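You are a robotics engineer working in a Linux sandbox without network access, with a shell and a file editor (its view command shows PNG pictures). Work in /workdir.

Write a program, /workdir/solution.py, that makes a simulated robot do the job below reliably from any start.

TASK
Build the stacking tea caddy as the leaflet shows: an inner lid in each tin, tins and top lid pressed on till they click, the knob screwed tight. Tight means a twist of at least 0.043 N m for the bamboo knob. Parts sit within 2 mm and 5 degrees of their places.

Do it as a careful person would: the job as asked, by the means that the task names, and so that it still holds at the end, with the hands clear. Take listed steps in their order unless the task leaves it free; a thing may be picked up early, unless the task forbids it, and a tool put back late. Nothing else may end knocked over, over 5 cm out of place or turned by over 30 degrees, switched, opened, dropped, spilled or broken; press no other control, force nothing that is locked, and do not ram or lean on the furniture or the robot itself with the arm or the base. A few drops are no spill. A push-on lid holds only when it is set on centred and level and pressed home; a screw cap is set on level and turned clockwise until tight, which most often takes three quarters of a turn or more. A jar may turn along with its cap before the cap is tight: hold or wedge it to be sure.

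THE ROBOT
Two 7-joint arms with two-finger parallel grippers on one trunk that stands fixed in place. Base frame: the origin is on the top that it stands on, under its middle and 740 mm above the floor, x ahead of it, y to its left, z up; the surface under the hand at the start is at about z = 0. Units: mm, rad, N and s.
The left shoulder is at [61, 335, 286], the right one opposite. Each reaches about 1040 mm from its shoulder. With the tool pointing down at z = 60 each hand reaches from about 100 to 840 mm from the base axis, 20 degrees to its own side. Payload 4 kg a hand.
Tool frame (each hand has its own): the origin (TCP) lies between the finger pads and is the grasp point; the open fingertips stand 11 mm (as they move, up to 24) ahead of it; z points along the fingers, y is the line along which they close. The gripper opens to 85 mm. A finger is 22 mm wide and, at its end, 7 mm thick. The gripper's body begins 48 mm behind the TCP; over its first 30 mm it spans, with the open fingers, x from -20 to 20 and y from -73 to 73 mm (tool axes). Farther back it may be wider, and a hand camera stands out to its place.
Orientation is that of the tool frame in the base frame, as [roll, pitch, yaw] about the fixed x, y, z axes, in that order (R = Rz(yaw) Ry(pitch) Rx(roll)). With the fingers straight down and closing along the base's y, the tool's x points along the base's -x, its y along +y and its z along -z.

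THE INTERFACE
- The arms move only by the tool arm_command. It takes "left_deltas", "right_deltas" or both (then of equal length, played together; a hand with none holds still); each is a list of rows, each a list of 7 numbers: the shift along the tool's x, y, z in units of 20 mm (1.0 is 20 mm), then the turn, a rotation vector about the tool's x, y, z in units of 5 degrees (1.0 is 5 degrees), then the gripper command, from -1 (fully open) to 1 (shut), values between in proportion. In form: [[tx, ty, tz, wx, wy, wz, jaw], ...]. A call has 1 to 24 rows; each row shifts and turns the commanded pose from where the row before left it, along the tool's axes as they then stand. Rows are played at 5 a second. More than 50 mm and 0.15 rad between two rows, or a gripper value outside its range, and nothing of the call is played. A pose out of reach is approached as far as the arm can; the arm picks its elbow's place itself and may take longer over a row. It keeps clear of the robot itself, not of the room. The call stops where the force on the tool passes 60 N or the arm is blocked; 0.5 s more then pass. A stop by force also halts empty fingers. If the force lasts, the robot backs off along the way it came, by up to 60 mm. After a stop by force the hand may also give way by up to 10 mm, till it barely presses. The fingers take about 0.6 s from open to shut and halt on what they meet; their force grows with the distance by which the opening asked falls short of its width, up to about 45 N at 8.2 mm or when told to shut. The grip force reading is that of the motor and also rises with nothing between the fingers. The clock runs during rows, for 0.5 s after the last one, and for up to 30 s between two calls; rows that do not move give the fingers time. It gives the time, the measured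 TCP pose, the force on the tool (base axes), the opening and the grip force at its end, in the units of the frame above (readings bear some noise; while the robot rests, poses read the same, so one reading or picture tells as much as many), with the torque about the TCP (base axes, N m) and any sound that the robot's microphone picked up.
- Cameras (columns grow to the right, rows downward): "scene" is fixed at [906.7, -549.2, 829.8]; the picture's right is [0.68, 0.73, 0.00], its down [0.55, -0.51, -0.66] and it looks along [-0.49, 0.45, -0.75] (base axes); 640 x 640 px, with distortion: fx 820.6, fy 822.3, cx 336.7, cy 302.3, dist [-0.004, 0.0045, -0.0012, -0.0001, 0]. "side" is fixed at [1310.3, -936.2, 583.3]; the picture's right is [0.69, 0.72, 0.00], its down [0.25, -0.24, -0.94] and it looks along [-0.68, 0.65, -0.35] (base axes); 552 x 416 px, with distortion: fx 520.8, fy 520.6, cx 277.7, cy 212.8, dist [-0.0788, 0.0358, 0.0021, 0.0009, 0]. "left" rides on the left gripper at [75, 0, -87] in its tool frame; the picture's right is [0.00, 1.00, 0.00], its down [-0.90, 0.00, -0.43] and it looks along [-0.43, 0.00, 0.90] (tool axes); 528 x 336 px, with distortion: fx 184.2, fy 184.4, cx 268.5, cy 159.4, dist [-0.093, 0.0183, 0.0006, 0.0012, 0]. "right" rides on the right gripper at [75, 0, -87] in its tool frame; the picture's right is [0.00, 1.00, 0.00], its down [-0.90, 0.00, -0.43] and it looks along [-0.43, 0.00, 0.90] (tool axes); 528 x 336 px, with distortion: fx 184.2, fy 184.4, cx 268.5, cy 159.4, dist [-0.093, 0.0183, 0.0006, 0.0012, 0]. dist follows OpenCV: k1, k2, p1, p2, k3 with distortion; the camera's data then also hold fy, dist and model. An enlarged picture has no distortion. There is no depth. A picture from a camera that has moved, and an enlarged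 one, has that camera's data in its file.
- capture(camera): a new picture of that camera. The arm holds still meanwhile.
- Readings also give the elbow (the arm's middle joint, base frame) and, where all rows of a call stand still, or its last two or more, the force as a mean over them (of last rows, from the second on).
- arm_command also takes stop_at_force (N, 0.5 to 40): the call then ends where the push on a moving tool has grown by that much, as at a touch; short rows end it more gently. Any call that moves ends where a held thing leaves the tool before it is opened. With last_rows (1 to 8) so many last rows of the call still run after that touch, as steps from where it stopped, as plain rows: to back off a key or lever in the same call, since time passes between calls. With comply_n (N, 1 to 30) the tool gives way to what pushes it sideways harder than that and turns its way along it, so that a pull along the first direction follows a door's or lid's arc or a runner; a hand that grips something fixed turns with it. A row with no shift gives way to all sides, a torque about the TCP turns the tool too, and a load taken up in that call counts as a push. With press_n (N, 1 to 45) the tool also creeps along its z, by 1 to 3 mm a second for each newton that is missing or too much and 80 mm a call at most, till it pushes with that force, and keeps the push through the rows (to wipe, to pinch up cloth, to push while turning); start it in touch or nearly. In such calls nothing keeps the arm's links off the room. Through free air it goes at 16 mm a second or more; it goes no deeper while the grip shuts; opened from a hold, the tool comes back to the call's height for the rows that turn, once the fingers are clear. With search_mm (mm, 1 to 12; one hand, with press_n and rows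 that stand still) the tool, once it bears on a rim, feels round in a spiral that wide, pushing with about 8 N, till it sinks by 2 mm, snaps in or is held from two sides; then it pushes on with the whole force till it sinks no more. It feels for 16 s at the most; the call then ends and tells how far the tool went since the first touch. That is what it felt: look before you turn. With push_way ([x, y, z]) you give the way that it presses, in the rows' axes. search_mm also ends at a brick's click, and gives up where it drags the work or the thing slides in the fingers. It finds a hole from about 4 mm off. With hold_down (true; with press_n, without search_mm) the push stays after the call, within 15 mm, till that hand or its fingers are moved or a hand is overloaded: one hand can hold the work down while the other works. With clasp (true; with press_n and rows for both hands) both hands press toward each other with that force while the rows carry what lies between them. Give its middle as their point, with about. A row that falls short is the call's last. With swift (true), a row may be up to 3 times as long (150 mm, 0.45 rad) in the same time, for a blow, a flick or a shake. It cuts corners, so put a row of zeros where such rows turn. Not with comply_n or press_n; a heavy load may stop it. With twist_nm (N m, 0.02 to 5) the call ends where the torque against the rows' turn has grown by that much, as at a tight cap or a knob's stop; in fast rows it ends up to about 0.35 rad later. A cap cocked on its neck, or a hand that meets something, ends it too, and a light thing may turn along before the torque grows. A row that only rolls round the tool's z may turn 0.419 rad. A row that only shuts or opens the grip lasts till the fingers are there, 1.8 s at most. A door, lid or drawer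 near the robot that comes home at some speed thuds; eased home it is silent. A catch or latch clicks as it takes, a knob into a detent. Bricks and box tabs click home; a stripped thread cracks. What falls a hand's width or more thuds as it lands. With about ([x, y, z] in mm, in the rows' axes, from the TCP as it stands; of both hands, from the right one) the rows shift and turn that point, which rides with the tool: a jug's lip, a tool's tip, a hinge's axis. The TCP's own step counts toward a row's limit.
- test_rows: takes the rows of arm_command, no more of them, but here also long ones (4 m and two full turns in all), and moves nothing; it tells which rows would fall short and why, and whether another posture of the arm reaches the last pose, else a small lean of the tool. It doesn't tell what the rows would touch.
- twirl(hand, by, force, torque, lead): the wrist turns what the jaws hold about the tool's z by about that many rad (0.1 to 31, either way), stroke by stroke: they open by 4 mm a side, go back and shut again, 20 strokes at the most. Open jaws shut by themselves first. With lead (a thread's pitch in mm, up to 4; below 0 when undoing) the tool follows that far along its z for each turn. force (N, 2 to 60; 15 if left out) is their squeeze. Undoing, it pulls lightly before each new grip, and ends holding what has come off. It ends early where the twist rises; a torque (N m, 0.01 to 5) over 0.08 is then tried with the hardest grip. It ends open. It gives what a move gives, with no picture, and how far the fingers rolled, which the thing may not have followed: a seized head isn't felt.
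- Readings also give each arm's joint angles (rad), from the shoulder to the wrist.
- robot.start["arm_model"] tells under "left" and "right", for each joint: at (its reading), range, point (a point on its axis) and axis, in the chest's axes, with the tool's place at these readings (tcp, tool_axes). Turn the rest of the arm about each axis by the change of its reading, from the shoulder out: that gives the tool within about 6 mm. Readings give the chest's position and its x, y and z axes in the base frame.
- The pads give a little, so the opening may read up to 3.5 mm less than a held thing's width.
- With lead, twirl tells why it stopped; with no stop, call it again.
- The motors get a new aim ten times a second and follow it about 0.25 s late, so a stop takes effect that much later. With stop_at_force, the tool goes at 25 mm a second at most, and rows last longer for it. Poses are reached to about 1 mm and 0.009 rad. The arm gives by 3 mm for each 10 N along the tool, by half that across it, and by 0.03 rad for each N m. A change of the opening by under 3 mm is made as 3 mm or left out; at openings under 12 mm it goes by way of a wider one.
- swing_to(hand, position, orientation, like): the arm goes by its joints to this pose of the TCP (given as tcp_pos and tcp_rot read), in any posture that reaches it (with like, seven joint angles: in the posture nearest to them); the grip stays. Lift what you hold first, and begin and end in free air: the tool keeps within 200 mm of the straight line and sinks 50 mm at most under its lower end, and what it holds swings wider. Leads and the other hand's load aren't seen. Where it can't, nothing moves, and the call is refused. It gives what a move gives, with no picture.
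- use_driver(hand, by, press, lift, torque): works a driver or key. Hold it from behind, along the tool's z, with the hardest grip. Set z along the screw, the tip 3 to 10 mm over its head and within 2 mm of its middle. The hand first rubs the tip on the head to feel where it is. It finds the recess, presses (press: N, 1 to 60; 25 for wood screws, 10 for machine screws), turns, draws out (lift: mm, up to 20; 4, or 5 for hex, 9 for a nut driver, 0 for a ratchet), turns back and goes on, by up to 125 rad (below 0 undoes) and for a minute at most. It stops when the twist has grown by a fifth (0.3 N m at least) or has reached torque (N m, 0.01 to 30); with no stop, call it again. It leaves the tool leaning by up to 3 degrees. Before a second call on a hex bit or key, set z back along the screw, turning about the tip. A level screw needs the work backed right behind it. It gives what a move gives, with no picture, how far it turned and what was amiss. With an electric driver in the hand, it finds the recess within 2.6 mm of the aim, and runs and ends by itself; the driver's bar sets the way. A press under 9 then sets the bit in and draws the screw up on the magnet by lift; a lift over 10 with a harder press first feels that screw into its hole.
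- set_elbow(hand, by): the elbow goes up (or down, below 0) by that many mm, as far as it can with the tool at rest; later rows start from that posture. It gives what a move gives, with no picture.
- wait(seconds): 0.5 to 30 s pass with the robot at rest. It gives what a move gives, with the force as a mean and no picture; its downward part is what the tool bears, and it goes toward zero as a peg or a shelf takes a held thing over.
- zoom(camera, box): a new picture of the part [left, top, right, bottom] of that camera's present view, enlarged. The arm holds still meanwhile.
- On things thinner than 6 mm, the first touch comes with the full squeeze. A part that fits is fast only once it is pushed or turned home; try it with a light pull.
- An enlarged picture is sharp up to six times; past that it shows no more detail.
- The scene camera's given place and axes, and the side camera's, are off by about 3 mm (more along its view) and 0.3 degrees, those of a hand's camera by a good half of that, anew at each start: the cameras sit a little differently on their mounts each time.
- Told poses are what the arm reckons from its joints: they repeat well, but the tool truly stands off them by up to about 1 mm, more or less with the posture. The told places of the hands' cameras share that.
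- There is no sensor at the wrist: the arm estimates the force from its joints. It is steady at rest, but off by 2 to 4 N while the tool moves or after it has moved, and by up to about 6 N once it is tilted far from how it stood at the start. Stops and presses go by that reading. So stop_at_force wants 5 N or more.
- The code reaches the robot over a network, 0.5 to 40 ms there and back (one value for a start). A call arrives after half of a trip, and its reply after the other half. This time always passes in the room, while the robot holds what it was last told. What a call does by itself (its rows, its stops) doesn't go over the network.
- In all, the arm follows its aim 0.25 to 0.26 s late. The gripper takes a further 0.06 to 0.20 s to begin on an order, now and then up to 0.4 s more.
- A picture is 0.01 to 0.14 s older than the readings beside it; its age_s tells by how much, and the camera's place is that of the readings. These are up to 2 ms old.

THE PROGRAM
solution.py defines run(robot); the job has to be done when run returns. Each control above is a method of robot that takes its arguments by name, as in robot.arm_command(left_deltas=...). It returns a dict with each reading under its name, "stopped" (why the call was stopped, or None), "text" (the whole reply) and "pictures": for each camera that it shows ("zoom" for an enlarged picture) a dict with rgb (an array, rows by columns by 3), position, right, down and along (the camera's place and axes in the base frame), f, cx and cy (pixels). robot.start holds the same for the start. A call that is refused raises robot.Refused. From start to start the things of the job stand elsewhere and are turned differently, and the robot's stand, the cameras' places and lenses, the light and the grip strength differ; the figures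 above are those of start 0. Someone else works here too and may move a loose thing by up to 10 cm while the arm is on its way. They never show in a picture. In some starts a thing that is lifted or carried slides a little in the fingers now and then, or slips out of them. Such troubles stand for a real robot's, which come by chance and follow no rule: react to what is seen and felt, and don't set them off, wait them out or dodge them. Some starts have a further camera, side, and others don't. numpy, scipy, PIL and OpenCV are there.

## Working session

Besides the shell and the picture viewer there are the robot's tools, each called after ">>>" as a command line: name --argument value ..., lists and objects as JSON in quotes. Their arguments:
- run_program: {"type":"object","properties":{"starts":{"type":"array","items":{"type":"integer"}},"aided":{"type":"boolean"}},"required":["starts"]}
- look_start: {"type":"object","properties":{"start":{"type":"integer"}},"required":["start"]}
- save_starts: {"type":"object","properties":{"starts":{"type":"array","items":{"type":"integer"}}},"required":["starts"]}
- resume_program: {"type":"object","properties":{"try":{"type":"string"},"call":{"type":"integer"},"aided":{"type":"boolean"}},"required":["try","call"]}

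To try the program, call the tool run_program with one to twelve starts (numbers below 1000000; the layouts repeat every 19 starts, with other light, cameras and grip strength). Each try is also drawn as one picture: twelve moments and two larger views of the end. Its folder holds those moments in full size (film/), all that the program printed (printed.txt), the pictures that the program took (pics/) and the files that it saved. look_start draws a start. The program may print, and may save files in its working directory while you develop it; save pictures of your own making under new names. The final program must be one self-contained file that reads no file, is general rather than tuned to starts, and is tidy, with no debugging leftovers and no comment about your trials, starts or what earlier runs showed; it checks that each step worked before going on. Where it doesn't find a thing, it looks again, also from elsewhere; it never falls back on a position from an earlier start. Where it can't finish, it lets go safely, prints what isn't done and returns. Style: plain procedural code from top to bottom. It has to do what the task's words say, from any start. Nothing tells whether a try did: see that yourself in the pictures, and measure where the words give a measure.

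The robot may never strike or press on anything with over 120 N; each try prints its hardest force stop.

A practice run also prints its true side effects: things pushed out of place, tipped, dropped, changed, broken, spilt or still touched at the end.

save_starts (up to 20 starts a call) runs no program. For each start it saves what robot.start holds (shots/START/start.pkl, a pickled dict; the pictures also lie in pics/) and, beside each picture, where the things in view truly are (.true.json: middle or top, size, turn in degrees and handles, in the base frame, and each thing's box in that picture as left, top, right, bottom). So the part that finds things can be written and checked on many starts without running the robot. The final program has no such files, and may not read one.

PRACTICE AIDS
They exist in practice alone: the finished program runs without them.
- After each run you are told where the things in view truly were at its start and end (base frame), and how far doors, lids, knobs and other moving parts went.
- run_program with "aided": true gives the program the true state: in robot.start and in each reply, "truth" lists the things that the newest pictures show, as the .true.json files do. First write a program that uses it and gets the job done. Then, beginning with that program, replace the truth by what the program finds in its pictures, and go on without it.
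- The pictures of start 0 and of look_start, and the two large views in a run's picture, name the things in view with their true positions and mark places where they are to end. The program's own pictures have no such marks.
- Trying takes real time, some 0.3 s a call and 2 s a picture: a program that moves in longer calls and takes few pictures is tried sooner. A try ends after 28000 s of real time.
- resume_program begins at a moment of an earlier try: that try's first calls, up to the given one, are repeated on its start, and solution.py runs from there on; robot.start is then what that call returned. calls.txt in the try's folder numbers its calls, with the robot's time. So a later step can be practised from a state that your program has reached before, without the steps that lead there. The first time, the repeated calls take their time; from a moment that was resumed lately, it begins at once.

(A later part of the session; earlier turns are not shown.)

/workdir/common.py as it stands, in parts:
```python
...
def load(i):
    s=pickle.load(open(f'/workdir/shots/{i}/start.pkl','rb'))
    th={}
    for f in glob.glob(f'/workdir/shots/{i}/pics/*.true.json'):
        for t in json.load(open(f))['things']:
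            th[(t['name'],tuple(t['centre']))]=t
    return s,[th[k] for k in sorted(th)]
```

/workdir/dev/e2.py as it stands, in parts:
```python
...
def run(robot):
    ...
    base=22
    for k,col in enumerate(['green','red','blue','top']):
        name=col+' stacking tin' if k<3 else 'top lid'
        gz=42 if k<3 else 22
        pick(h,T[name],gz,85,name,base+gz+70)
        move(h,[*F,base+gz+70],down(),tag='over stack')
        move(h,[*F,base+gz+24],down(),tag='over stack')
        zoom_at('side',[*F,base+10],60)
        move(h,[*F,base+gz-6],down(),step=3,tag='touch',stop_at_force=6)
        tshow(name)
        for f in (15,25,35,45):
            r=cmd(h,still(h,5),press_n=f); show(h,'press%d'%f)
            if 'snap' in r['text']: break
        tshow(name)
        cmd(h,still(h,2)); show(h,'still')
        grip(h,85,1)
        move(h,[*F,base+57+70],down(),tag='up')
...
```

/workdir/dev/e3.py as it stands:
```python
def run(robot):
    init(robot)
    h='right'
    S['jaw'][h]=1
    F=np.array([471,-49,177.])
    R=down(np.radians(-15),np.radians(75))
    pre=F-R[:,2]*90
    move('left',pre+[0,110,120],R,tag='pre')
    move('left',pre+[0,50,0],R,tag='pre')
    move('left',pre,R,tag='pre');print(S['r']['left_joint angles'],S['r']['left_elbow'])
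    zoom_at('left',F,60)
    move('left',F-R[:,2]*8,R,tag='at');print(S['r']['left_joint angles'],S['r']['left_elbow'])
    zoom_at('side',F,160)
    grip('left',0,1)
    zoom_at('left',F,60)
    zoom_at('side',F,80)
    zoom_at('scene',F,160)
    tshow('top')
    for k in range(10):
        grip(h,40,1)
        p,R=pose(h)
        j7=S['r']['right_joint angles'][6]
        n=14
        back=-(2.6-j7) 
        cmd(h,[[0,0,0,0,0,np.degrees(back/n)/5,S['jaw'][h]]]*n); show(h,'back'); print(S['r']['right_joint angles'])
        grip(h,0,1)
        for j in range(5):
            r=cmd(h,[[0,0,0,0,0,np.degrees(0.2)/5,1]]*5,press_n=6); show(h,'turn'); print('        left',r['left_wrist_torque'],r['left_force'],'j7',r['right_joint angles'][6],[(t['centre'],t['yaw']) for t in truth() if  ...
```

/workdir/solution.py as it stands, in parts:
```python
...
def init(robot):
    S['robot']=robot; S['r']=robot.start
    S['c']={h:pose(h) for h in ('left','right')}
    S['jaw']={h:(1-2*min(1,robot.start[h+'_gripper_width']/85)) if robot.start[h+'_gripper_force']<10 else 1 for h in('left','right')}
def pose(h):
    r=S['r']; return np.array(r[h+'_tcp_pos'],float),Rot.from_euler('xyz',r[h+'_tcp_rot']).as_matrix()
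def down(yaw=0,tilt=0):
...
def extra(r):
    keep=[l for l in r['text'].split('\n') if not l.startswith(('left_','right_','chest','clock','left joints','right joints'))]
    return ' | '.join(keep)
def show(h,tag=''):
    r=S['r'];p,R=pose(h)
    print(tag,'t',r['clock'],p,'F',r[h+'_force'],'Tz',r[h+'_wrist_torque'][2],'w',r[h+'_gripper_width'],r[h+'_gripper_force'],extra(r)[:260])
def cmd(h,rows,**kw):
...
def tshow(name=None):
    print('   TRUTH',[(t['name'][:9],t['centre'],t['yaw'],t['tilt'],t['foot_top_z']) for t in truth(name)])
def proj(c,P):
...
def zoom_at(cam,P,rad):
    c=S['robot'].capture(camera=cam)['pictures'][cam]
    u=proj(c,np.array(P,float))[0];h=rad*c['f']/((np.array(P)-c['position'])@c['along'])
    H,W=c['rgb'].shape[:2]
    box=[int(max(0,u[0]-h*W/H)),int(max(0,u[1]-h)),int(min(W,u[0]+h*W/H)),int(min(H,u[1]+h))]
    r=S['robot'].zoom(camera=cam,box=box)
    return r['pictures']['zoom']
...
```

View /tmp/a.png

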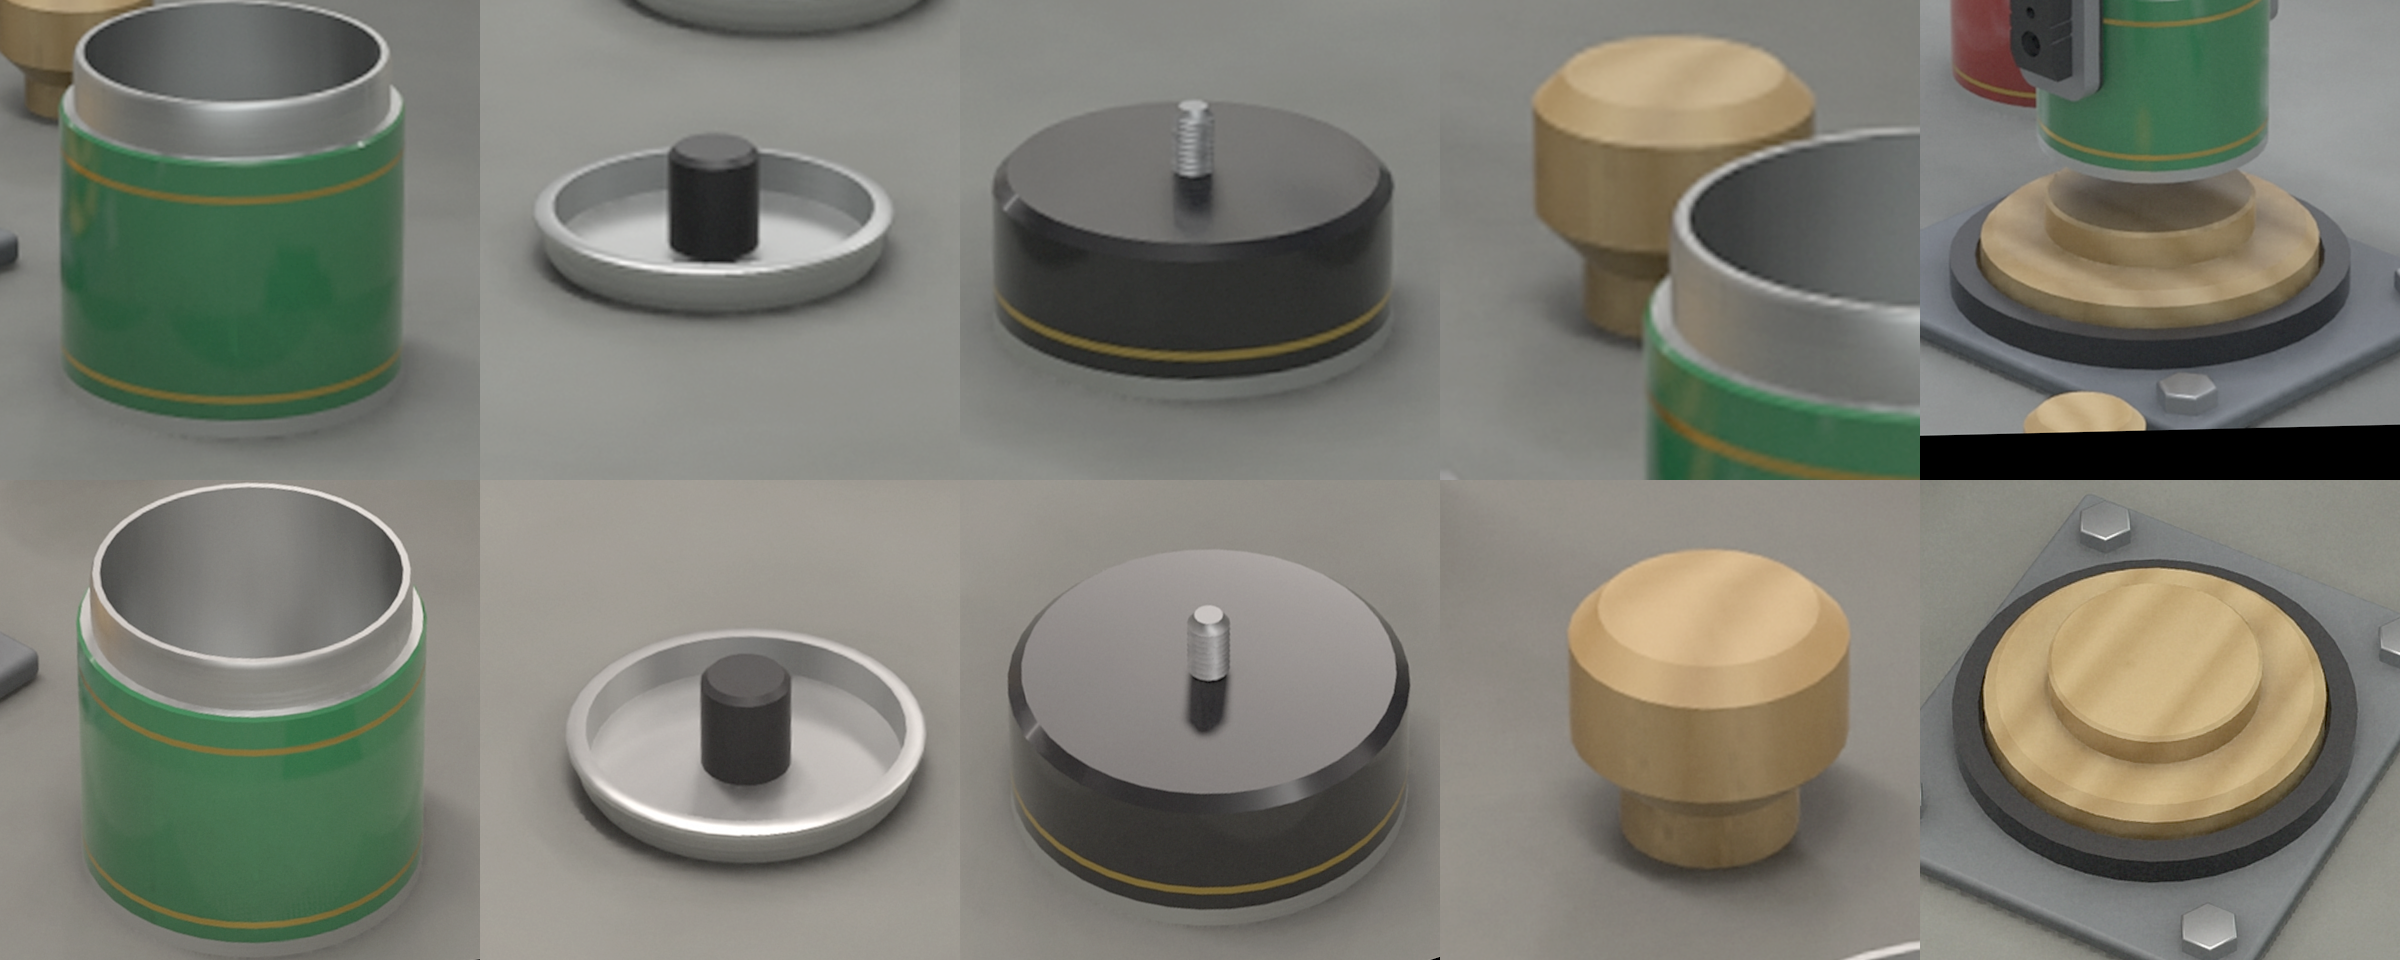

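```bash
cd /workdir/dev && cat > kin.py <<'EOF'
import numpy as np, pickle
from scipy.spatial.transform import Rotation as Rot
np.set_printoptions(precision=3,suppress=True,linewidth=150)
def down(yaw=0,tilt=0):
    return Rot.from_euler('z',yaw).as_matrix()@Rot.from_euler('y',-tilt).as_matrix()@np.diag([-1.,1,-1])
def fk(m,chest,q):
    R=np.eye(3);t=np.array(chest,float);P=[];A=[]
    for a,p,d in zip(np.array(m['axis']),np.array(m['point']),np.array(q)-m['at']):
        P.append(R@p+t);A.append(R@a)
        Rj=Rot.from_rotvec(a/np.linalg.norm(a)*d).as_matrix()
        t=t+R@(p-Rj@p);R=R@Rj
    return R@m['tcp']+t,R@np.array(m['tool_axes']).T,np.array(P),np.array(A)
if __name__=='__main__':
  for st in (0,14):
    s=pickle.load(open(f'../shots/{st}/start.pkl','rb'))
    for h in ('left','right'):
        m=s['arm_model'][h]
        for q in ([0,0.4,0,1.5,0,1.2416,0],[0,0.4,0,1.5,0,1.2416,1.0],[0.5,0.4,0,1.5,0,1.2416,0],[0,0,0,0,0,0,0]):
            p,R,P,A=fk(m,s['chest position'],q)
            print(st,h,q,p,'z',R[:,2],'yaw',np.arctan2(-R[1,0],-R[0,0]).round(3))
    print(P)
EOF
python3 kin.py
```

```text
0 left [0, 0.4, 0, 1.5, 0, 1.2416, 0] [521.329 328.591 262.313] z [ 0.  0. -1.] yaw 3.142
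0 left [0, 0.4, 0, 1.5, 0, 1.2416, 1.0] [521.242 328.545 262.313] z [ 0.  0. -1.] yaw 2.142
0 left [0.5, 0.4, 0, 1.5, 0, 1.2416, 0] [464.166 107.542 262.313] z [ 0.  0. -1.] yaw 2.642
0 left [0, 0, 0, 0, 0, 0, 0] [  59.652  328.551 1330.524] z [-0. -0.  1.] yaw -0.0
0 right [0, 0.4, 0, 1.5, 0, 1.2416, 0] [ 521.2   -328.581  262.288] z [-0. -0. -1.] yaw 3.142
0 right [0, 0.4, 0, 1.5, 0, 1.2416, 1.0] [ 521.182 -328.576  262.288] z [-0. -0. -1.] yaw -2.142
0 right [0.5, 0.4, 0, 1.5, 0, 1.2416, 0] [ 464.048 -107.596  262.288] z [-0. -0. -1.] yaw -2.642
0 right [0, 0, 0, 0, 0, 0, 0] [  59.832 -328.59  1330.529] z [ 0. -0.  1.] yaw 0.0
[[  59.9   -330.     157.5  ]
 [  59.831 -335.374  285.8  ]
 [  59.889 -341.728  496.252]
 [  59.818 -335.318  706.669]
 [  59.84  -328.967  915.162]
 [  59.853 -328.801 1021.029]
 [  59.838 -328.591 1188.429]]
14 left [0, 0.4, 0, 1.5, 0, 1.2416, 0] [521.429 328.734 262.089] z [-0.  0. -1.] yaw -3.142
14 left [0, 0.4, 0, 1.5, 0, 1.2416, 1.0] [521.41  328.729 262.089] z [-0.  0. -1.] yaw 2.142
14 left [0.5, 0.4, 0, 1.5, 0, 1.2416, 0] [464.347 107.716 262.089] z [-0.  0. -1.] yaw 2.642
14 left [0, 0, 0, 0, 0, 0, 0] [  60.191  328.635 1330.404] z [ 0. -0.  1.] yaw 0.0
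14 right [0, 0.4, 0, 1.5, 0, 1.2416, 0] [ 521.411 -328.648  262.196] z [ 0.  0. -1.] yaw -3.142
14 right [0, 0.4, 0, 1.5, 0, 1.2416, 1.0] [ 521.442 -328.677  262.196] z [ 0.  0. -1.] yaw -2.142
14 right [0.5, 0.4, 0, 1.5, 0, 1.2416, 0] [ 464.29  -107.649  262.196] z [ 0.  0. -1.] yaw -2.642
14 right [0, 0, 0, 0, 0, 0, 0] [  60.027 -328.689 1330.392] z [-0.  0.  1.] yaw 0.0
[[  60.1   -330.     157.4  ]
 [  60.11  -335.404  285.7  ]
 [  60.078 -341.757  496.132]
 [  60.037 -335.43   706.508]
 [  60.062 -329.058  914.933]
 [  60.021 -328.806 1020.892]
 [  60.009 -328.677 1188.392]]
```

```bash
cd /workdir && cat > dev/lib1.py <<'EOF'
import numpy as np, json, pickle
from scipy.spatial.transform import Rotation
np.set_printoptions(precision=2,suppress=True,linewidth=170)
SIDE={'left':1,'right':-1}
ARM={}
G={}
class Trouble(Exception): pass
def frame(heading,tilt=0.0):
    return Rotation.from_euler('ZY',[heading,-tilt]).as_matrix()@np.diag([1.,-1,-1])
def wrap(a): return (a+np.pi)%(2*np.pi)-np.pi
def tcp(h):
    r=G['r']; return np.array(r[h+'_tcp_pos'],float),Rotation.from_euler('xyz',r[h+'_tcp_rot']).as_matrix()
def force(h): return np.array(G['r'].get(h+'_mean force',G['r'][h+'_force']),float)
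def azimuth(h,p): return np.arctan2(p[1]-330*SIDE[h],p[0]-60)
def resync(h,near=None):
    a=ARM[h]; p,R=tcp(h)
    hd=np.arctan2(R[0,1],-R[1,1])
    near=a['heading'] if near is None else near
    a.update(p=p,R=R,heading=near+wrap(hd-near),tilt=np.arctan2(R[2,0],-R[2,2]),n=1)
def init(robot):
    G['robot']=robot; G['r']=r=robot.start
    for h in SIDE:
        ARM[h]=dict(jaw=1.0 if r[h+'_gripper_force']>10 else 1-2*min(1,r[h+'_gripper_width']/85))
        resync(h,azimuth(h,tcp(h)[0])-SIDE[h]*r[h+'_joint angles'][6])
def rows_along(h,path,step=40,turn=0.13):
    a=ARM[h]; p,R,hd,tl=a['p'],a['R'],a['heading'],a['tilt']; rows=[]
    for p1,h1,t1 in path:
        p1=np.array(p1,float)
        n=int(max(1,np.ceil(np.linalg.norm(p1-p)/step),np.ceil(np.hypot(h1-hd,t1-tl)/turn)))
        for k in range(1,n+1):
            R1=frame(hd+(h1-hd)*k/n,tl+(t1-tl)*k/n)
            w=np.degrees(Rotation.from_matrix(R.T@R1).as_rotvec())/5
            rows.append([float(x) for x in (*(R.T@(p1-p)/n/20),*w,a['jaw'])]); R=R1
        p,hd,tl=p1,h1,t1
    return rows
def extra(r):
    keep=[l for l in r['text'].split('\n') if not l.startswith(('left_','right_','chest','clock','left joints','right joints'))]
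    return ' | '.join(keep).replace('the force on the tool changed by as much as was asked; the commanded pose now lies on the row\'s line, as far along as the tool got','FORCE')
def show(h,tag=''):
    r=G['r'];p,R=tcp(h)
    print(tag,'t',r['clock'],p,'F',force(h),'Tz',r[h+'_wrist_torque'][2],'w',r[h+'_gripper_width'],extra(r)[:260])
def play(h,rows,**kw):
    for i in range(0,len(rows),24):
        G['r']=r=G['robot'].arm_command(**{h+'_deltas':rows[i:i+24]},**kw)
        if 'out of reach' in r['text']: raise Trouble(r['text'])
        if r['stopped']: break
    return r
def move(h,p,heading=None,tilt=None,step=40,turn=0.13,free=True,tag=None,**kw):
    a=ARM[h]; p=np.array(p,float)
    heading=a['heading'] if heading is None else heading; tilt=a['tilt'] if tilt is None else tilt
    r=play(h,rows_along(h,[(p,heading,tilt)],step,turn),**kw)
    R=frame(heading,tilt); pm,Rm=tcp(h)
    a.update(p=p,R=R,heading=heading,tilt=tilt)
    if r['stopped']:
        if 'stop_at_force' not in kw and 'twist_nm' not in kw: raise Trouble(r['text'])
        if 'twist_nm' in kw: resync(h)
        else: a['p']=np.r_[p[:2],pm[2]]
    elif free and not kw:
        a['n']=min(a['n']+1,4)
        a['p']=p+(pm-p)/a['n']
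        a['R']=Rotation.from_rotvec(Rotation.from_matrix(Rm@R.T).as_rotvec()/a['n']).as_matrix()@R
    if tag: show(h,tag+' err %s'%(pm-p))
    return r
def grip(h,w):
    ARM[h]['jaw']=float(np.clip(1-2*w/85,-1,1)); return play(h,[[0,0,0,0,0,0,ARM[h]['jaw']]])
def rest(h,n=2): return play(h,[[0,0,0,0,0,0,ARM[h]['jaw']]]*n)
def truth(name=''):
    r=G['robot'].capture(camera='scene')
    return [t for t in r['truth'] if name in t['name']]
def tshow(name=''):
    print('   TRUTH',[(t['name'][:9],t['centre'],t['yaw'],t['tilt'],t['foot_top_z'][0]) for t in truth(name) if 'leaf' not in t['name']])
def proj(c,P):
    d=np.atleast_2d(P)-c['position'];z=d@c['along'];x=d@c['right']/z;y=d@c['down']/z
    if 'dist' in c:
        k1,k2,p1,p2,k3=c['dist'];r2=x*x+y*y;g=1+k1*r2+k2*r2**2+k3*r2**3
        x,y=x*g+2*p1*x*y+p2*(r2+2*x*x),y*g+p1*(r2+2*y*y)+2*p2*x*y
    return np.c_[c['cx']+c['f']*x,c['cy']+c.get('fy',c['f'])*y]
def zoom_at(cam,P,rad):
    c=G['robot'].capture(camera=cam)['pictures'][cam]
    u=proj(c,np.array(P,float))[0];h=rad*c['f']/((np.array(P)-c['position'])@c['along'])
    H,W=c['rgb'].shape[:2]
    box=[int(max(0,u[0]-h*W/H)),int(max(0,u[1]-h)),int(min(W,u[0]+h*W/H)),int(min(H,u[1]+h))]
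    r=G['robot'].zoom(camera=cam,box=box)
    return r['pictures']['zoom']
def press(h,limit,until='snap',verbose=True):
    """own force loop, lateral force nulled"""
    a=ARM[h]; f0=G['f0']; heard=''
    for k in range(16):
        f=force(h)-f0
        if f[2]>limit or until in heard: break
        d=np.r_[np.clip(0.12*f[:2],-0.8,0.8),-min(3.0,0.4*(limit+2-f[2]))]
        r=move(h,a['p']+d,free=False); heard+=r['text']
        if verbose: show(h,'   press %s'%(force(h)-f0))
    return until in heard
EOF
cat > dev/e5.py <<'EOF'
def pick(h,xy,z,w,zs):
    a=ARM[h]
    move(h,[*a['p'][:2],zs])
    a['jaw']=1-2*w/85
    move(h,[*xy,zs],azimuth(h,xy),0)
    move(h,[*xy,z+60]); zoom_at(h,[*xy,z-10],50)
    move(h,[*xy,z],tag='at')
    grip(h,0)
    move(h,[*xy,zs],tag='lift'); zoom_at(h,[*xy,zs-10],50)
def run(robot):
    init(robot)
    h='right'
    T={t['name']+str(i if 'inner' in t['name'] else ''):t['centre'][:2] for i,t in enumerate(robot.start['truth'])}
    F=np.array(T['bamboo caddy foot']); hd=azimuth(h,F)
    move('left',[*tcp('left')[0][:2],430]);move('left',[330,430,430],azimuth('left',[330,430]))
    move(h,[*F,200],hd)
    for dh in (-1.6,1.6,0):
        move(h,[*F,100],hd+dh); zoom_at(h,[*F,20],65)
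    base=22
    for k,col in enumerate(['green','red','blue','top']):
        name=col+' stacking tin' if k<3 else 'top lid'
        gz=42 if k<3 else 22
        pick(h,T[name],gz,85,base+gz+70)
        move(h,[*F,base+gz+70],hd)
        move(h,[*F,base+gz+24],tag='over'); G['f0']=force(h)
        zoom_at(h,[*F,base+30],60)
        move(h,[*F,base+gz-6],step=3,tag='touch',stop_at_force=6)
        press(h,45)
        move(h,[*ARM[h]['p'][:2],tcp(h)[0][2]],free=False,tag='unload')
        grip(h,85); show(h,'open')
        move(h,[*F,base+57+70],tag='up')
        tshow()
        zoom_at(h,[*F,base+45],50)
        if k==3: break
        pick(h,T['inner lid%d'%k],31,45,base+57+60)
        move(h,[*F,base+57+60],hd)
        move(h,[*F,base+57+38],tag='over'); G['f0']=force(h)
        zoom_at(h,[*F,base+60],50)
        move(h,[*F,base+57+15],step=3,tag='touch',stop_at_force=6)
        press(h,10)
        move(h,[*ARM[h]['p'][:2],tcp(h)[0][2]],free=False,tag='unload')
        grip(h,30)
        move(h,[*F,base+57+70],tag='up')
        grip(h,85)
        zoom_at(h,[*F,base+55],50)
        base+=48
    top=base+33
    pick(h,T['bamboo knob'],30,60,top+70)
    move(h,[*F,top+70],hd)
    move(h,[*F,top+37],tag='over'); G['f0']=force(h)
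    zoom_at(h,[*F,top+5],40)
    move(h,[*F,top+14],step=3,tag='touch',stop_at_force=6)
    tshow()
EOF
cat dev/lib1.py dev/e5.py > solution.py
```

```text
(no output)
```

>>> run_program --starts '[1]' --aided true

```text
start 1: the program crashed; ended at 154 s after 172 calls; force stops 1, the hardest at 71 N; side effects: caddy blue is still touched; picture: runs/012_start1/film.png
truly, at the start (base frame, mm): inner lid middle [316.0, -81.0, 8.0], turned 159.0 degrees; inner lid middle [211.0, 12.0, 8.0], turned 96.0 degrees; inner lid middle [553.0, 86.0, 8.0], turned 26.0 degrees; green stacking tin middle [686.0, -144.0, 29.0], turned 7.0 degrees; red stacking tin middle [413.0, 99.0, 29.0], turned 154.0 degrees; blue stacking tin middle [257.0, -177.0, 29.0], turned -126.0 degrees; top lid middle [508.0, -192.0, 17.0], turned -56.0 degrees; bamboo knob middle [677.0, -258.0, 13.0], turned 132.0 degrees; leaflet middle [453.0, 277.0, 133.0], turned -3.0 degrees; bamboo caddy foot middle [470.0, -50.0, 19.0], turned 0.0 degrees
truly, at the end (base frame, mm): inner lid middle [509.0, -193.0, 108.0], turned 132.0 degrees; inner lid middle [510.0, -192.0, 156.0], turned 46.0 degrees; inner lid middle [497.0, 129.0, 8.0], turned 24.0 degrees; green stacking tin middle [507.0, -193.0, 78.0], turned 7.0 degrees; red stacking tin middle [509.0, -192.0, 126.0], turned 119.0 degrees; blue stacking tin middle [511.0, -191.0, 174.0], turned -148.0 degrees; top lid middle [508.0, -192.0, 17.0], turned -56.0 degrees; bamboo knob middle [677.0, -258.0, 13.0], turned 132.0 degrees; bamboo caddy foot middle [506.0, -194.0, 46.0], turned -17.0 degrees; leaflet middle [453.0, 277.0, 133.0], turned -3.0 degrees
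  0. ] Tz 0.07 w 0.0 
   press [0.3 0.9 0.1] t 131.3 [470.1 -49.8 174.6] F [ 0.4  1.4 -0.4] Tz 0.08 w 0.0 
   press [-0.7  1.   0.1] t 132.0 [469.8 -50.1 172.1] F [-0.6  1.5 -0.4] Tz 0.05 w 0.0 
   press [-0.8  1.   0.9] t 132.7 [469.9 -50.  168.6] F [-0.7  1.5  0.4] Tz 0.04 w 0.0 
   press [ 1.  -0.7  1.4] t 133.4 [469.2 -48.7 165.3] F [ 1.1 -0.2  0.9] Tz 0.09 w 0.0 
   press [-0.1 -2.   3.8] t 134.2 [469.5 -49.2 164.2] F [ 0.  -1.5  3.3] Tz 0.07 w 0.0 
   press [-1.6 -2.4  8.1] t 134.9 [469.6 -49.2 164.1] F [-1.5 -1.9  7.6] Tz 0.07 w 0.0 
   press [-2.5 -2.3 11.6] t 135.6 [469.7 -49.2 164. ] F [-2.4 -1.8 11.1] Tz 0.06 w 0.0 
unload err [0.13 0.35 0.3 ] t 136.3 [469.7 -49.7 164.3] F [-1.1 -0.2  1.2] Tz 0.05 w 0.0 
up err [ 0.1  0.4 -0.5] t 142.9 [470.1 -49.6 244.5] F [-1.2  0.9 -4.6] Tz 0.07 w 18.8 
Traceback (most recent call last):
  File "solution.py", line 117, in run
    pick(h,T[name],gz,85,base+gz+70)
    ~~~~^^^^^^^^^^^^^^^^^^^^^^^^^^^^
  File "solution.py", line 100, in pick
    move(h,[*xy,z+60]); zoom_at(h,[*xy,z-10],50)
    ~~~~^^^^^^^^^^^^^^
  File "solution.py", line 55, in move
    if 'stop_at_force' not in kw and 'twist_nm' not in kw: raise Trouble(r['text'])
                                                           ^^^^^^^^^^^^^^^^^^^^^^^^
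<run_path>.Trouble: clock: 153.8
left_tcp_pos: [329.8, 429.4, 430.7]
left_tcp_rot: [-3.138, -0.002, 0.354]
left_force: [1.3, -0.1, 0.1]
left_wrist_torque: [0.06, 0.09, -0.04]
left_gripper_width: 85.2
left_gripper_force: 0.1
left_joint angles: [-0.332, -0.061, 0.021, 1.522, 0.005, 1.679, -0.003]
left_elbow: [33.9, 326.8, 705.9]
right_tcp_pos: [511.9, -190.4, 191.6]
right_tcp_rot: [3.13, -0.005, 0.295]
right_force: [-2.2, -0.8, 2.6]
right_wrist_torque: [-0.26, 0.67, -0.11]
right_gripper_width: 18.8
right_gripper_force: 0.1
right_joint angles: [0.002, 0.541, -0.469, 1.587, 0.283, 1.077, -0.253]
right_elbow: [274.1, -336.2, 647.9]
right joints allow a turn about the tool's z of: [4.014, -4.014]
chest position: [0.1, -0.0, 285.8]
chest axes: [[1.0, 0.0, 0.0001], [0.0, 1.0, 0.0], [-0.0001, 0.0, 1.0]]
stops so far: 1, the hardest at 71 N
stopped in row 5 (right hand): the force on the tool passed its limit at 71 N (the readings are from after the stop); the commanded pose is now the measured one
```

```bash
cd /workdir; cut -c1-150 runs/012_start1/printed.txt | grep -v TRUTH | head -90
```

```text
at err [0.6 0.  1.3] t 30.0 [ 686.6 -144.    43.3] F [-0.3 -0.8 -1.1] Tz 0.09 w 85.2 
lift err [-0.3 -0.6 -0.8] t 33.5 [ 685.7 -144.6  133.2] F [-1.4  0.6 -1.9] Tz -0.08 w 56.0 
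over err [-0.6 -0.5 -1.1] t 36.1 [469.4 -50.5  86.9] F [ 0.1 -0.3 -1.1] Tz 0.02 w 56.0 
touch err [ 0.2 -0.3  8.2] t 38.5 [470.2 -50.3  66.2] F [-0.5  1.1 -0.2] Tz -0.04 w 56.0 stopped in row 9 (right hand): FORCE
   press [-1.8  0.2  6.2] t 39.2 [470.5 -50.2  66.1] F [-1.7 -0.1  5.1] Tz -0.04 w 56.0 
   press [-1.8 -0.6 11.4] t 39.9 [470.5 -50.2  66. ] F [-1.7 -0.9 10.3] Tz -0.05 w 56.0 
   press [-3.3 -1.5 17.4] t 40.6 [470.6 -50.1  65.9] F [-3.2 -1.8 16.3] Tz -0.05 w 56.0 
   press [-3.5 -2.7 22.2] t 41.4 [470.6 -50.   65.8] F [-3.4 -3.  21.1] Tz -0.05 w 56.0 
   press [-4.6 -2.9 27. ] t 42.1 [470.6 -50.1  64.7] F [-4.5 -3.2 25.9] Tz 0.12 w 56.0 heard: snap
unload err [ 0.02 -0.02  0.1 ] t 42.8 [468.7 -50.4  64.8] F [-0.1  0.7 -1.8] Tz 0.07 w 56.0 
open t 43.9 [468.6 -50.4  64.7] F [-0.43  0.51 -2.26] Tz 0.08 w 85.2 
up err [ 0.1 -0.6  0.8] t 45.0 [470.1 -50.6 149.8] F [0.1 0.2 0.3] Tz -0.13 w 85.2 
at err [-0.3  0.5 -0.8] t 48.9 [315.7 -80.5  30.2] F [ 1.1  0.6 -0.4] Tz 0.03 w 45.2 
lift err [-0.1 -0.9  0. ] t 51.2 [315.9 -81.9 139. ] F [ 1.3  0.6 -2.5] Tz -0.04 w 12.8 
over err [-0.4  0.2  0.1] t 53.5 [469.6 -49.8 117.1] F [-0.3 -0.7 -0.6] Tz -0.03 w 12.8 
touch err [ 0.1 -0.3 10.5] t 55.5 [470.1 -50.3 104.5] F [ 1.2 -0.3 -1.6] Tz 0.02 w 12.8 stopped in row 7 (right hand): FORCE
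   press [ 0.1 -0.6  5. ] t 56.3 [470.2 -50.2 104.5] F [-0.2 -1.3  4.4] Tz 0.02 w 12.8 
   press [-1.3 -1.8 10.5] t 57.0 [470.2 -50.2 104.5] F [-1.6 -2.5  9.9] Tz 0.02 w 12.8 
unload err [ 0.01 -0.18  0.  ] t 57.7 [470.2 -50.2 104.5] F [ 1.1 -0.1 -1.5] Tz 0.01 w 12.8 
up err [-0.2  0.5  0.2] t 59.5 [469.8 -49.5 149.2] F [-1.4 -0.9 -1.6] Tz -0.04 w 30.4 
at err [1.1 0.3 0.6] t 64.8 [414.1  99.3  42.6] F [-1.   0.5 -0.2] Tz 0.05 w 84.8 
lift err [-0.5 -1.  -0.1] t 67.7 [412.5  98.  181.9] F [ 1.   0.4 -1.4] Tz 0.0 w 56.0 
over err [-0.3  0.  -0.4] t 70.0 [469.7 -50.  135.6] F [-1.8  0.  -0.3] Tz -0.06 w 56.0 
touch err [0.2 0.2 7.7] t 72.5 [470.2 -49.8 113.7] F [0.3 0.6 1.9] Tz -0.04 w 56.0 stopped in row 10 (right hand): FORCE
   press [ 1.1 -0.3  7.3] t 73.2 [470.3 -49.7 113.6] F [-0.7 -0.3  7. ] Tz -0.04 w 56.0 
   press [-0.2 -1.4 12.9] t 73.9 [470.5 -49.6 113.5] F [-2.  -1.4 12.6] Tz -0.04 w 56.0 
   press [-1.7 -2.3 18.5] t 74.6 [470.7 -49.5 113.4] F [-3.5 -2.3 18.2] Tz -0.04 w 56.0 
   press [-2.3 -2.  19.9] t 75.3 [470.3 -49.8 112.7] F [-4.1 -2.  19.6] Tz 0.0 w 56.0 heard: snap
unload err [0.14 0.61 0.  ] t 76.0 [470.3 -49.8 112.7] F [-0.4  0.7  0.9] Tz -0.01 w 56.0 
open t 77.1 [470.3 -49.8 112.7] F [-0.31  0.51  0.94] Tz -0.02 w 85.2 
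up err [ 0.  -0.2  0.1] t 78.4 [470.  -50.2 197.1] F [ 0.5  0.7 -0.9] Tz 0.03 w 85.2 
at err [-0.6 -0.4  0.2] t 83.4 [210.4  11.6  31.2] F [ 0.7 -1.   0.4] Tz 0.1 w 45.2 
lift err [-0.3 -0.4  1.1] t 85.8 [210.7  11.6 188.1] F [ 0.5 -0.6 -0.6] Tz 0.08 w 12.8 
over err [-0.1 -0.1 -1.1] t 88.5 [469.9 -50.1 163.9] F [-1.1  0.5 -0.5] Tz 0.0 w 12.8 
touch err [ 0.2  0.3 10.2] t 90.5 [470.2 -49.7 152.2] F [0.3 0.2 0. ] Tz -0.08 w 12.8 stopped in row 7 (right hand): FORCE
   press [ 0.5 -1.2  6.1] t 91.2 [470.3 -49.7 152.2] F [-0.6 -0.7  5.6] Tz -0.08 w 12.8 
   press [-0.2 -0.7  9.2] t 91.9 [470.3 -49.8 152.2] F [-1.3 -0.2  8.7] Tz -0.09 w 12.8 
   press [-0.9 -1.  11.1] t 92.6 [470.4 -49.7 152.2] F [-2.  -0.5 10.6] Tz -0.08 w 12.8 
unload err [ 0.1  -0.24  0.1 ] t 93.3 [470.3 -50.5 152.3] F [ 0.5  1.3 -0.5] Tz -0.11 w 12.8 
up err [-0.3 -0.1  0.7] t 95.5 [469.7 -50.1 197.7] F [ 1.5  1.5 -0.6] Tz -0.07 w 30.4 
at err [-0.6 -0.9  0.3] t 101.6 [ 256.4 -177.9   42.3] F [ 0.9 -0.1 -1.5] Tz -0.1 w 85.2 
lift err [-0.3  0.7  0.3] t 104.7 [ 256.7 -176.3  230.3] F [-0.3  0.1 -1.5] Tz -0.03 w 56.4 
over err [ 0.5  0.1 -0.6] t 107.5 [470.5 -49.9 183.4] F [ 1.   1.4 -0.4] Tz -0.04 w 56.4 
touch err [-0.2  0.1  7.7] t 110.0 [469.8 -49.9 161.7] F [0.8 0.9 1.1] Tz -0.02 w 56.4 stopped in row 9 (right hand): FORCE
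   press [-1.  -1.2  6.4] t 110.7 [469.9 -49.8 161.6] F [0.  0.2 6. ] Tz -0.02 w 56.4 
   press [-2.2 -2.3 12. ] t 111.4 [470.2 -49.6 161.5] F [-1.2 -0.9 11.6] Tz -0.02 w 56.4 
   press [-2.4 -1.7 16. ] t 112.1 [470.2 -49.7 161.3] F [-1.4 -0.3 15.6] Tz -0.04 w 56.4 
   press [-5.9 -2.1 19.4] t 112.8 [469.9 -49.9 160.3] F [-4.9 -0.7 19. ] Tz -0.06 w 56.4 heard: snap, pop
unload err [-0.1  -0.02  0.2 ] t 113.5 [469.2 -50.7 160.5] F [1.  0.9 1.4] Tz -0.06 w 56.4 heard: snap
open t 114.6 [469.3 -50.5 160.5] F [1.38 0.17 0.92] Tz -0.09 w 85.2 
up err [ 0.  -0.1  0.8] t 115.8 [470.  -50.1 245.8] F [-0.1  0.8 -1.6] Tz 0.1 w 85.2 
at err [0.4 2.6 6.3] t 120.3 [553.4  88.6  37.3] F [-1.6  0.2  7.8] Tz 0.1 w 46.0 
lift err [-0.2 -0.4 -1.2] t 123.3 [552.8  85.6 233.8] F [ 0.6  2.8 -1.5] Tz -0.09 w 0.0 
over err [-0.1  0.3 -1.4] t 125.6 [469.9 -49.7 211.6] F [ 0.1  0.5 -0.5] Tz 0.0 w 0.0 
touch err [-0.5 -0.2 -0.3] t 127.7 [469.5 -50.2 189.7] F [0.  2.1 1.4] Tz -0.1 w 0.0 
   press [-0.2  0.7  1. ] t 128.5 [469.6 -50.2 186.4] F [-0.1  1.2  0.5] Tz -0.03 w 0.0 
   press [ 0.8 -0.7 -0.4] t 129.2 [469.7 -49.9 183.1] F [ 0.9 -0.2 -0.9] Tz 0.01 w 0.0 
   press [ 0.3 -0.6 -0.3] t 129.9 [469.8 -50.  180.8] F [ 0.4 -0.1 -0.8] Tz -0.03 w 0.0 
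   press [-2.5  0.8  0.5] t 130.6 [469.8 -49.9 177.5] F [-2.4  1.3  0. ] Tz 0.07 w 0.0 
   press [0.3 0.9 0.1] t 131.3 [470.1 -49.8 174.6] F [ 0.4  1.4 -0.4] Tz 0.08 w 0.0 
   press [-0.7  1.   0.1] t 132.0 [469.8 -50.1 172.1] F [-0.6  1.5 -0.4] Tz 0.05 w 0.0 
   press [-0.8  1.   0.9] t 132.7 [469.9 -50.  168.6] F [-0.7  1.5  0.4] Tz 0.04 w 0.0 
   press [ 1.  -0.7  1.4] t 133.4 [469.2 -48.7 165.3] F [ 1.1 -0.2  0.9] Tz 0.09 w 0.0 
   press [-0.1 -2.   3.8] t 134.2 [469.5 -49.2 164.2] F [ 0.  -1.5  3.3] Tz 0.07 w 0.0 
   press [-1.6 -2.4  8.1] t 134.9 [469.6 -49.2 164.1] F [-1.5 -1.9  7.6] Tz 0.07 w 0.0 
   press [-2.5 -2.3 11.6] t 135.6 [469.7 -49.2 164. ] F [-2.4 -1.8 11.1] Tz 0.06 w 0.0 
unload err [0.13 0.35 0.3 ] t 136.3 [469.7 -49.7 164.3] F [-1.1 -0.2  1.2] Tz 0.05 w 0.0 
up err [ 0.1  0.4 -0.5] t 142.9 [470.1 -49.6 244.5] F [-1.2  0.9 -4.6] Tz 0.07 w 18.8 
Traceback (most recent call last):
  File "solution.py", line 117, in run
    pick(h,T[name],gz,85,base+gz+70)
    ~~~~^^^^^^^^^^^^^^^^^^^^^^^^^^^^
  File "solution.py", line 100, in pick
    move(h,[*xy,z+60]); zoom_at(h,[*xy,z-10],50)
    ~~~~^^^^^^^^^^^^^^
  File "solution.py", line 55, in move
    if 'stop_at_force' not in kw and 'twist_nm' not in kw: raise Trouble(r['text'])
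                                                           ^^^^^^^^^^^^^^^^^^^^^^^^
<run_path>.Trouble: clock: 153.8
left_tcp_pos: [329.8, 429.4, 430.7]
left_tcp_rot: [-3.138, -0.002, 0.354]
left_force: [1.3, -0.1, 0.1]
left_wrist_torque: [0.06, 0.09, -0.04]
left_gripper_width: 85.2
left_gripper_force: 0.1
left_joint angles: [-0.332, -0.061, 0.021, 1.522, 0.005, 1.679, -0.003]
```

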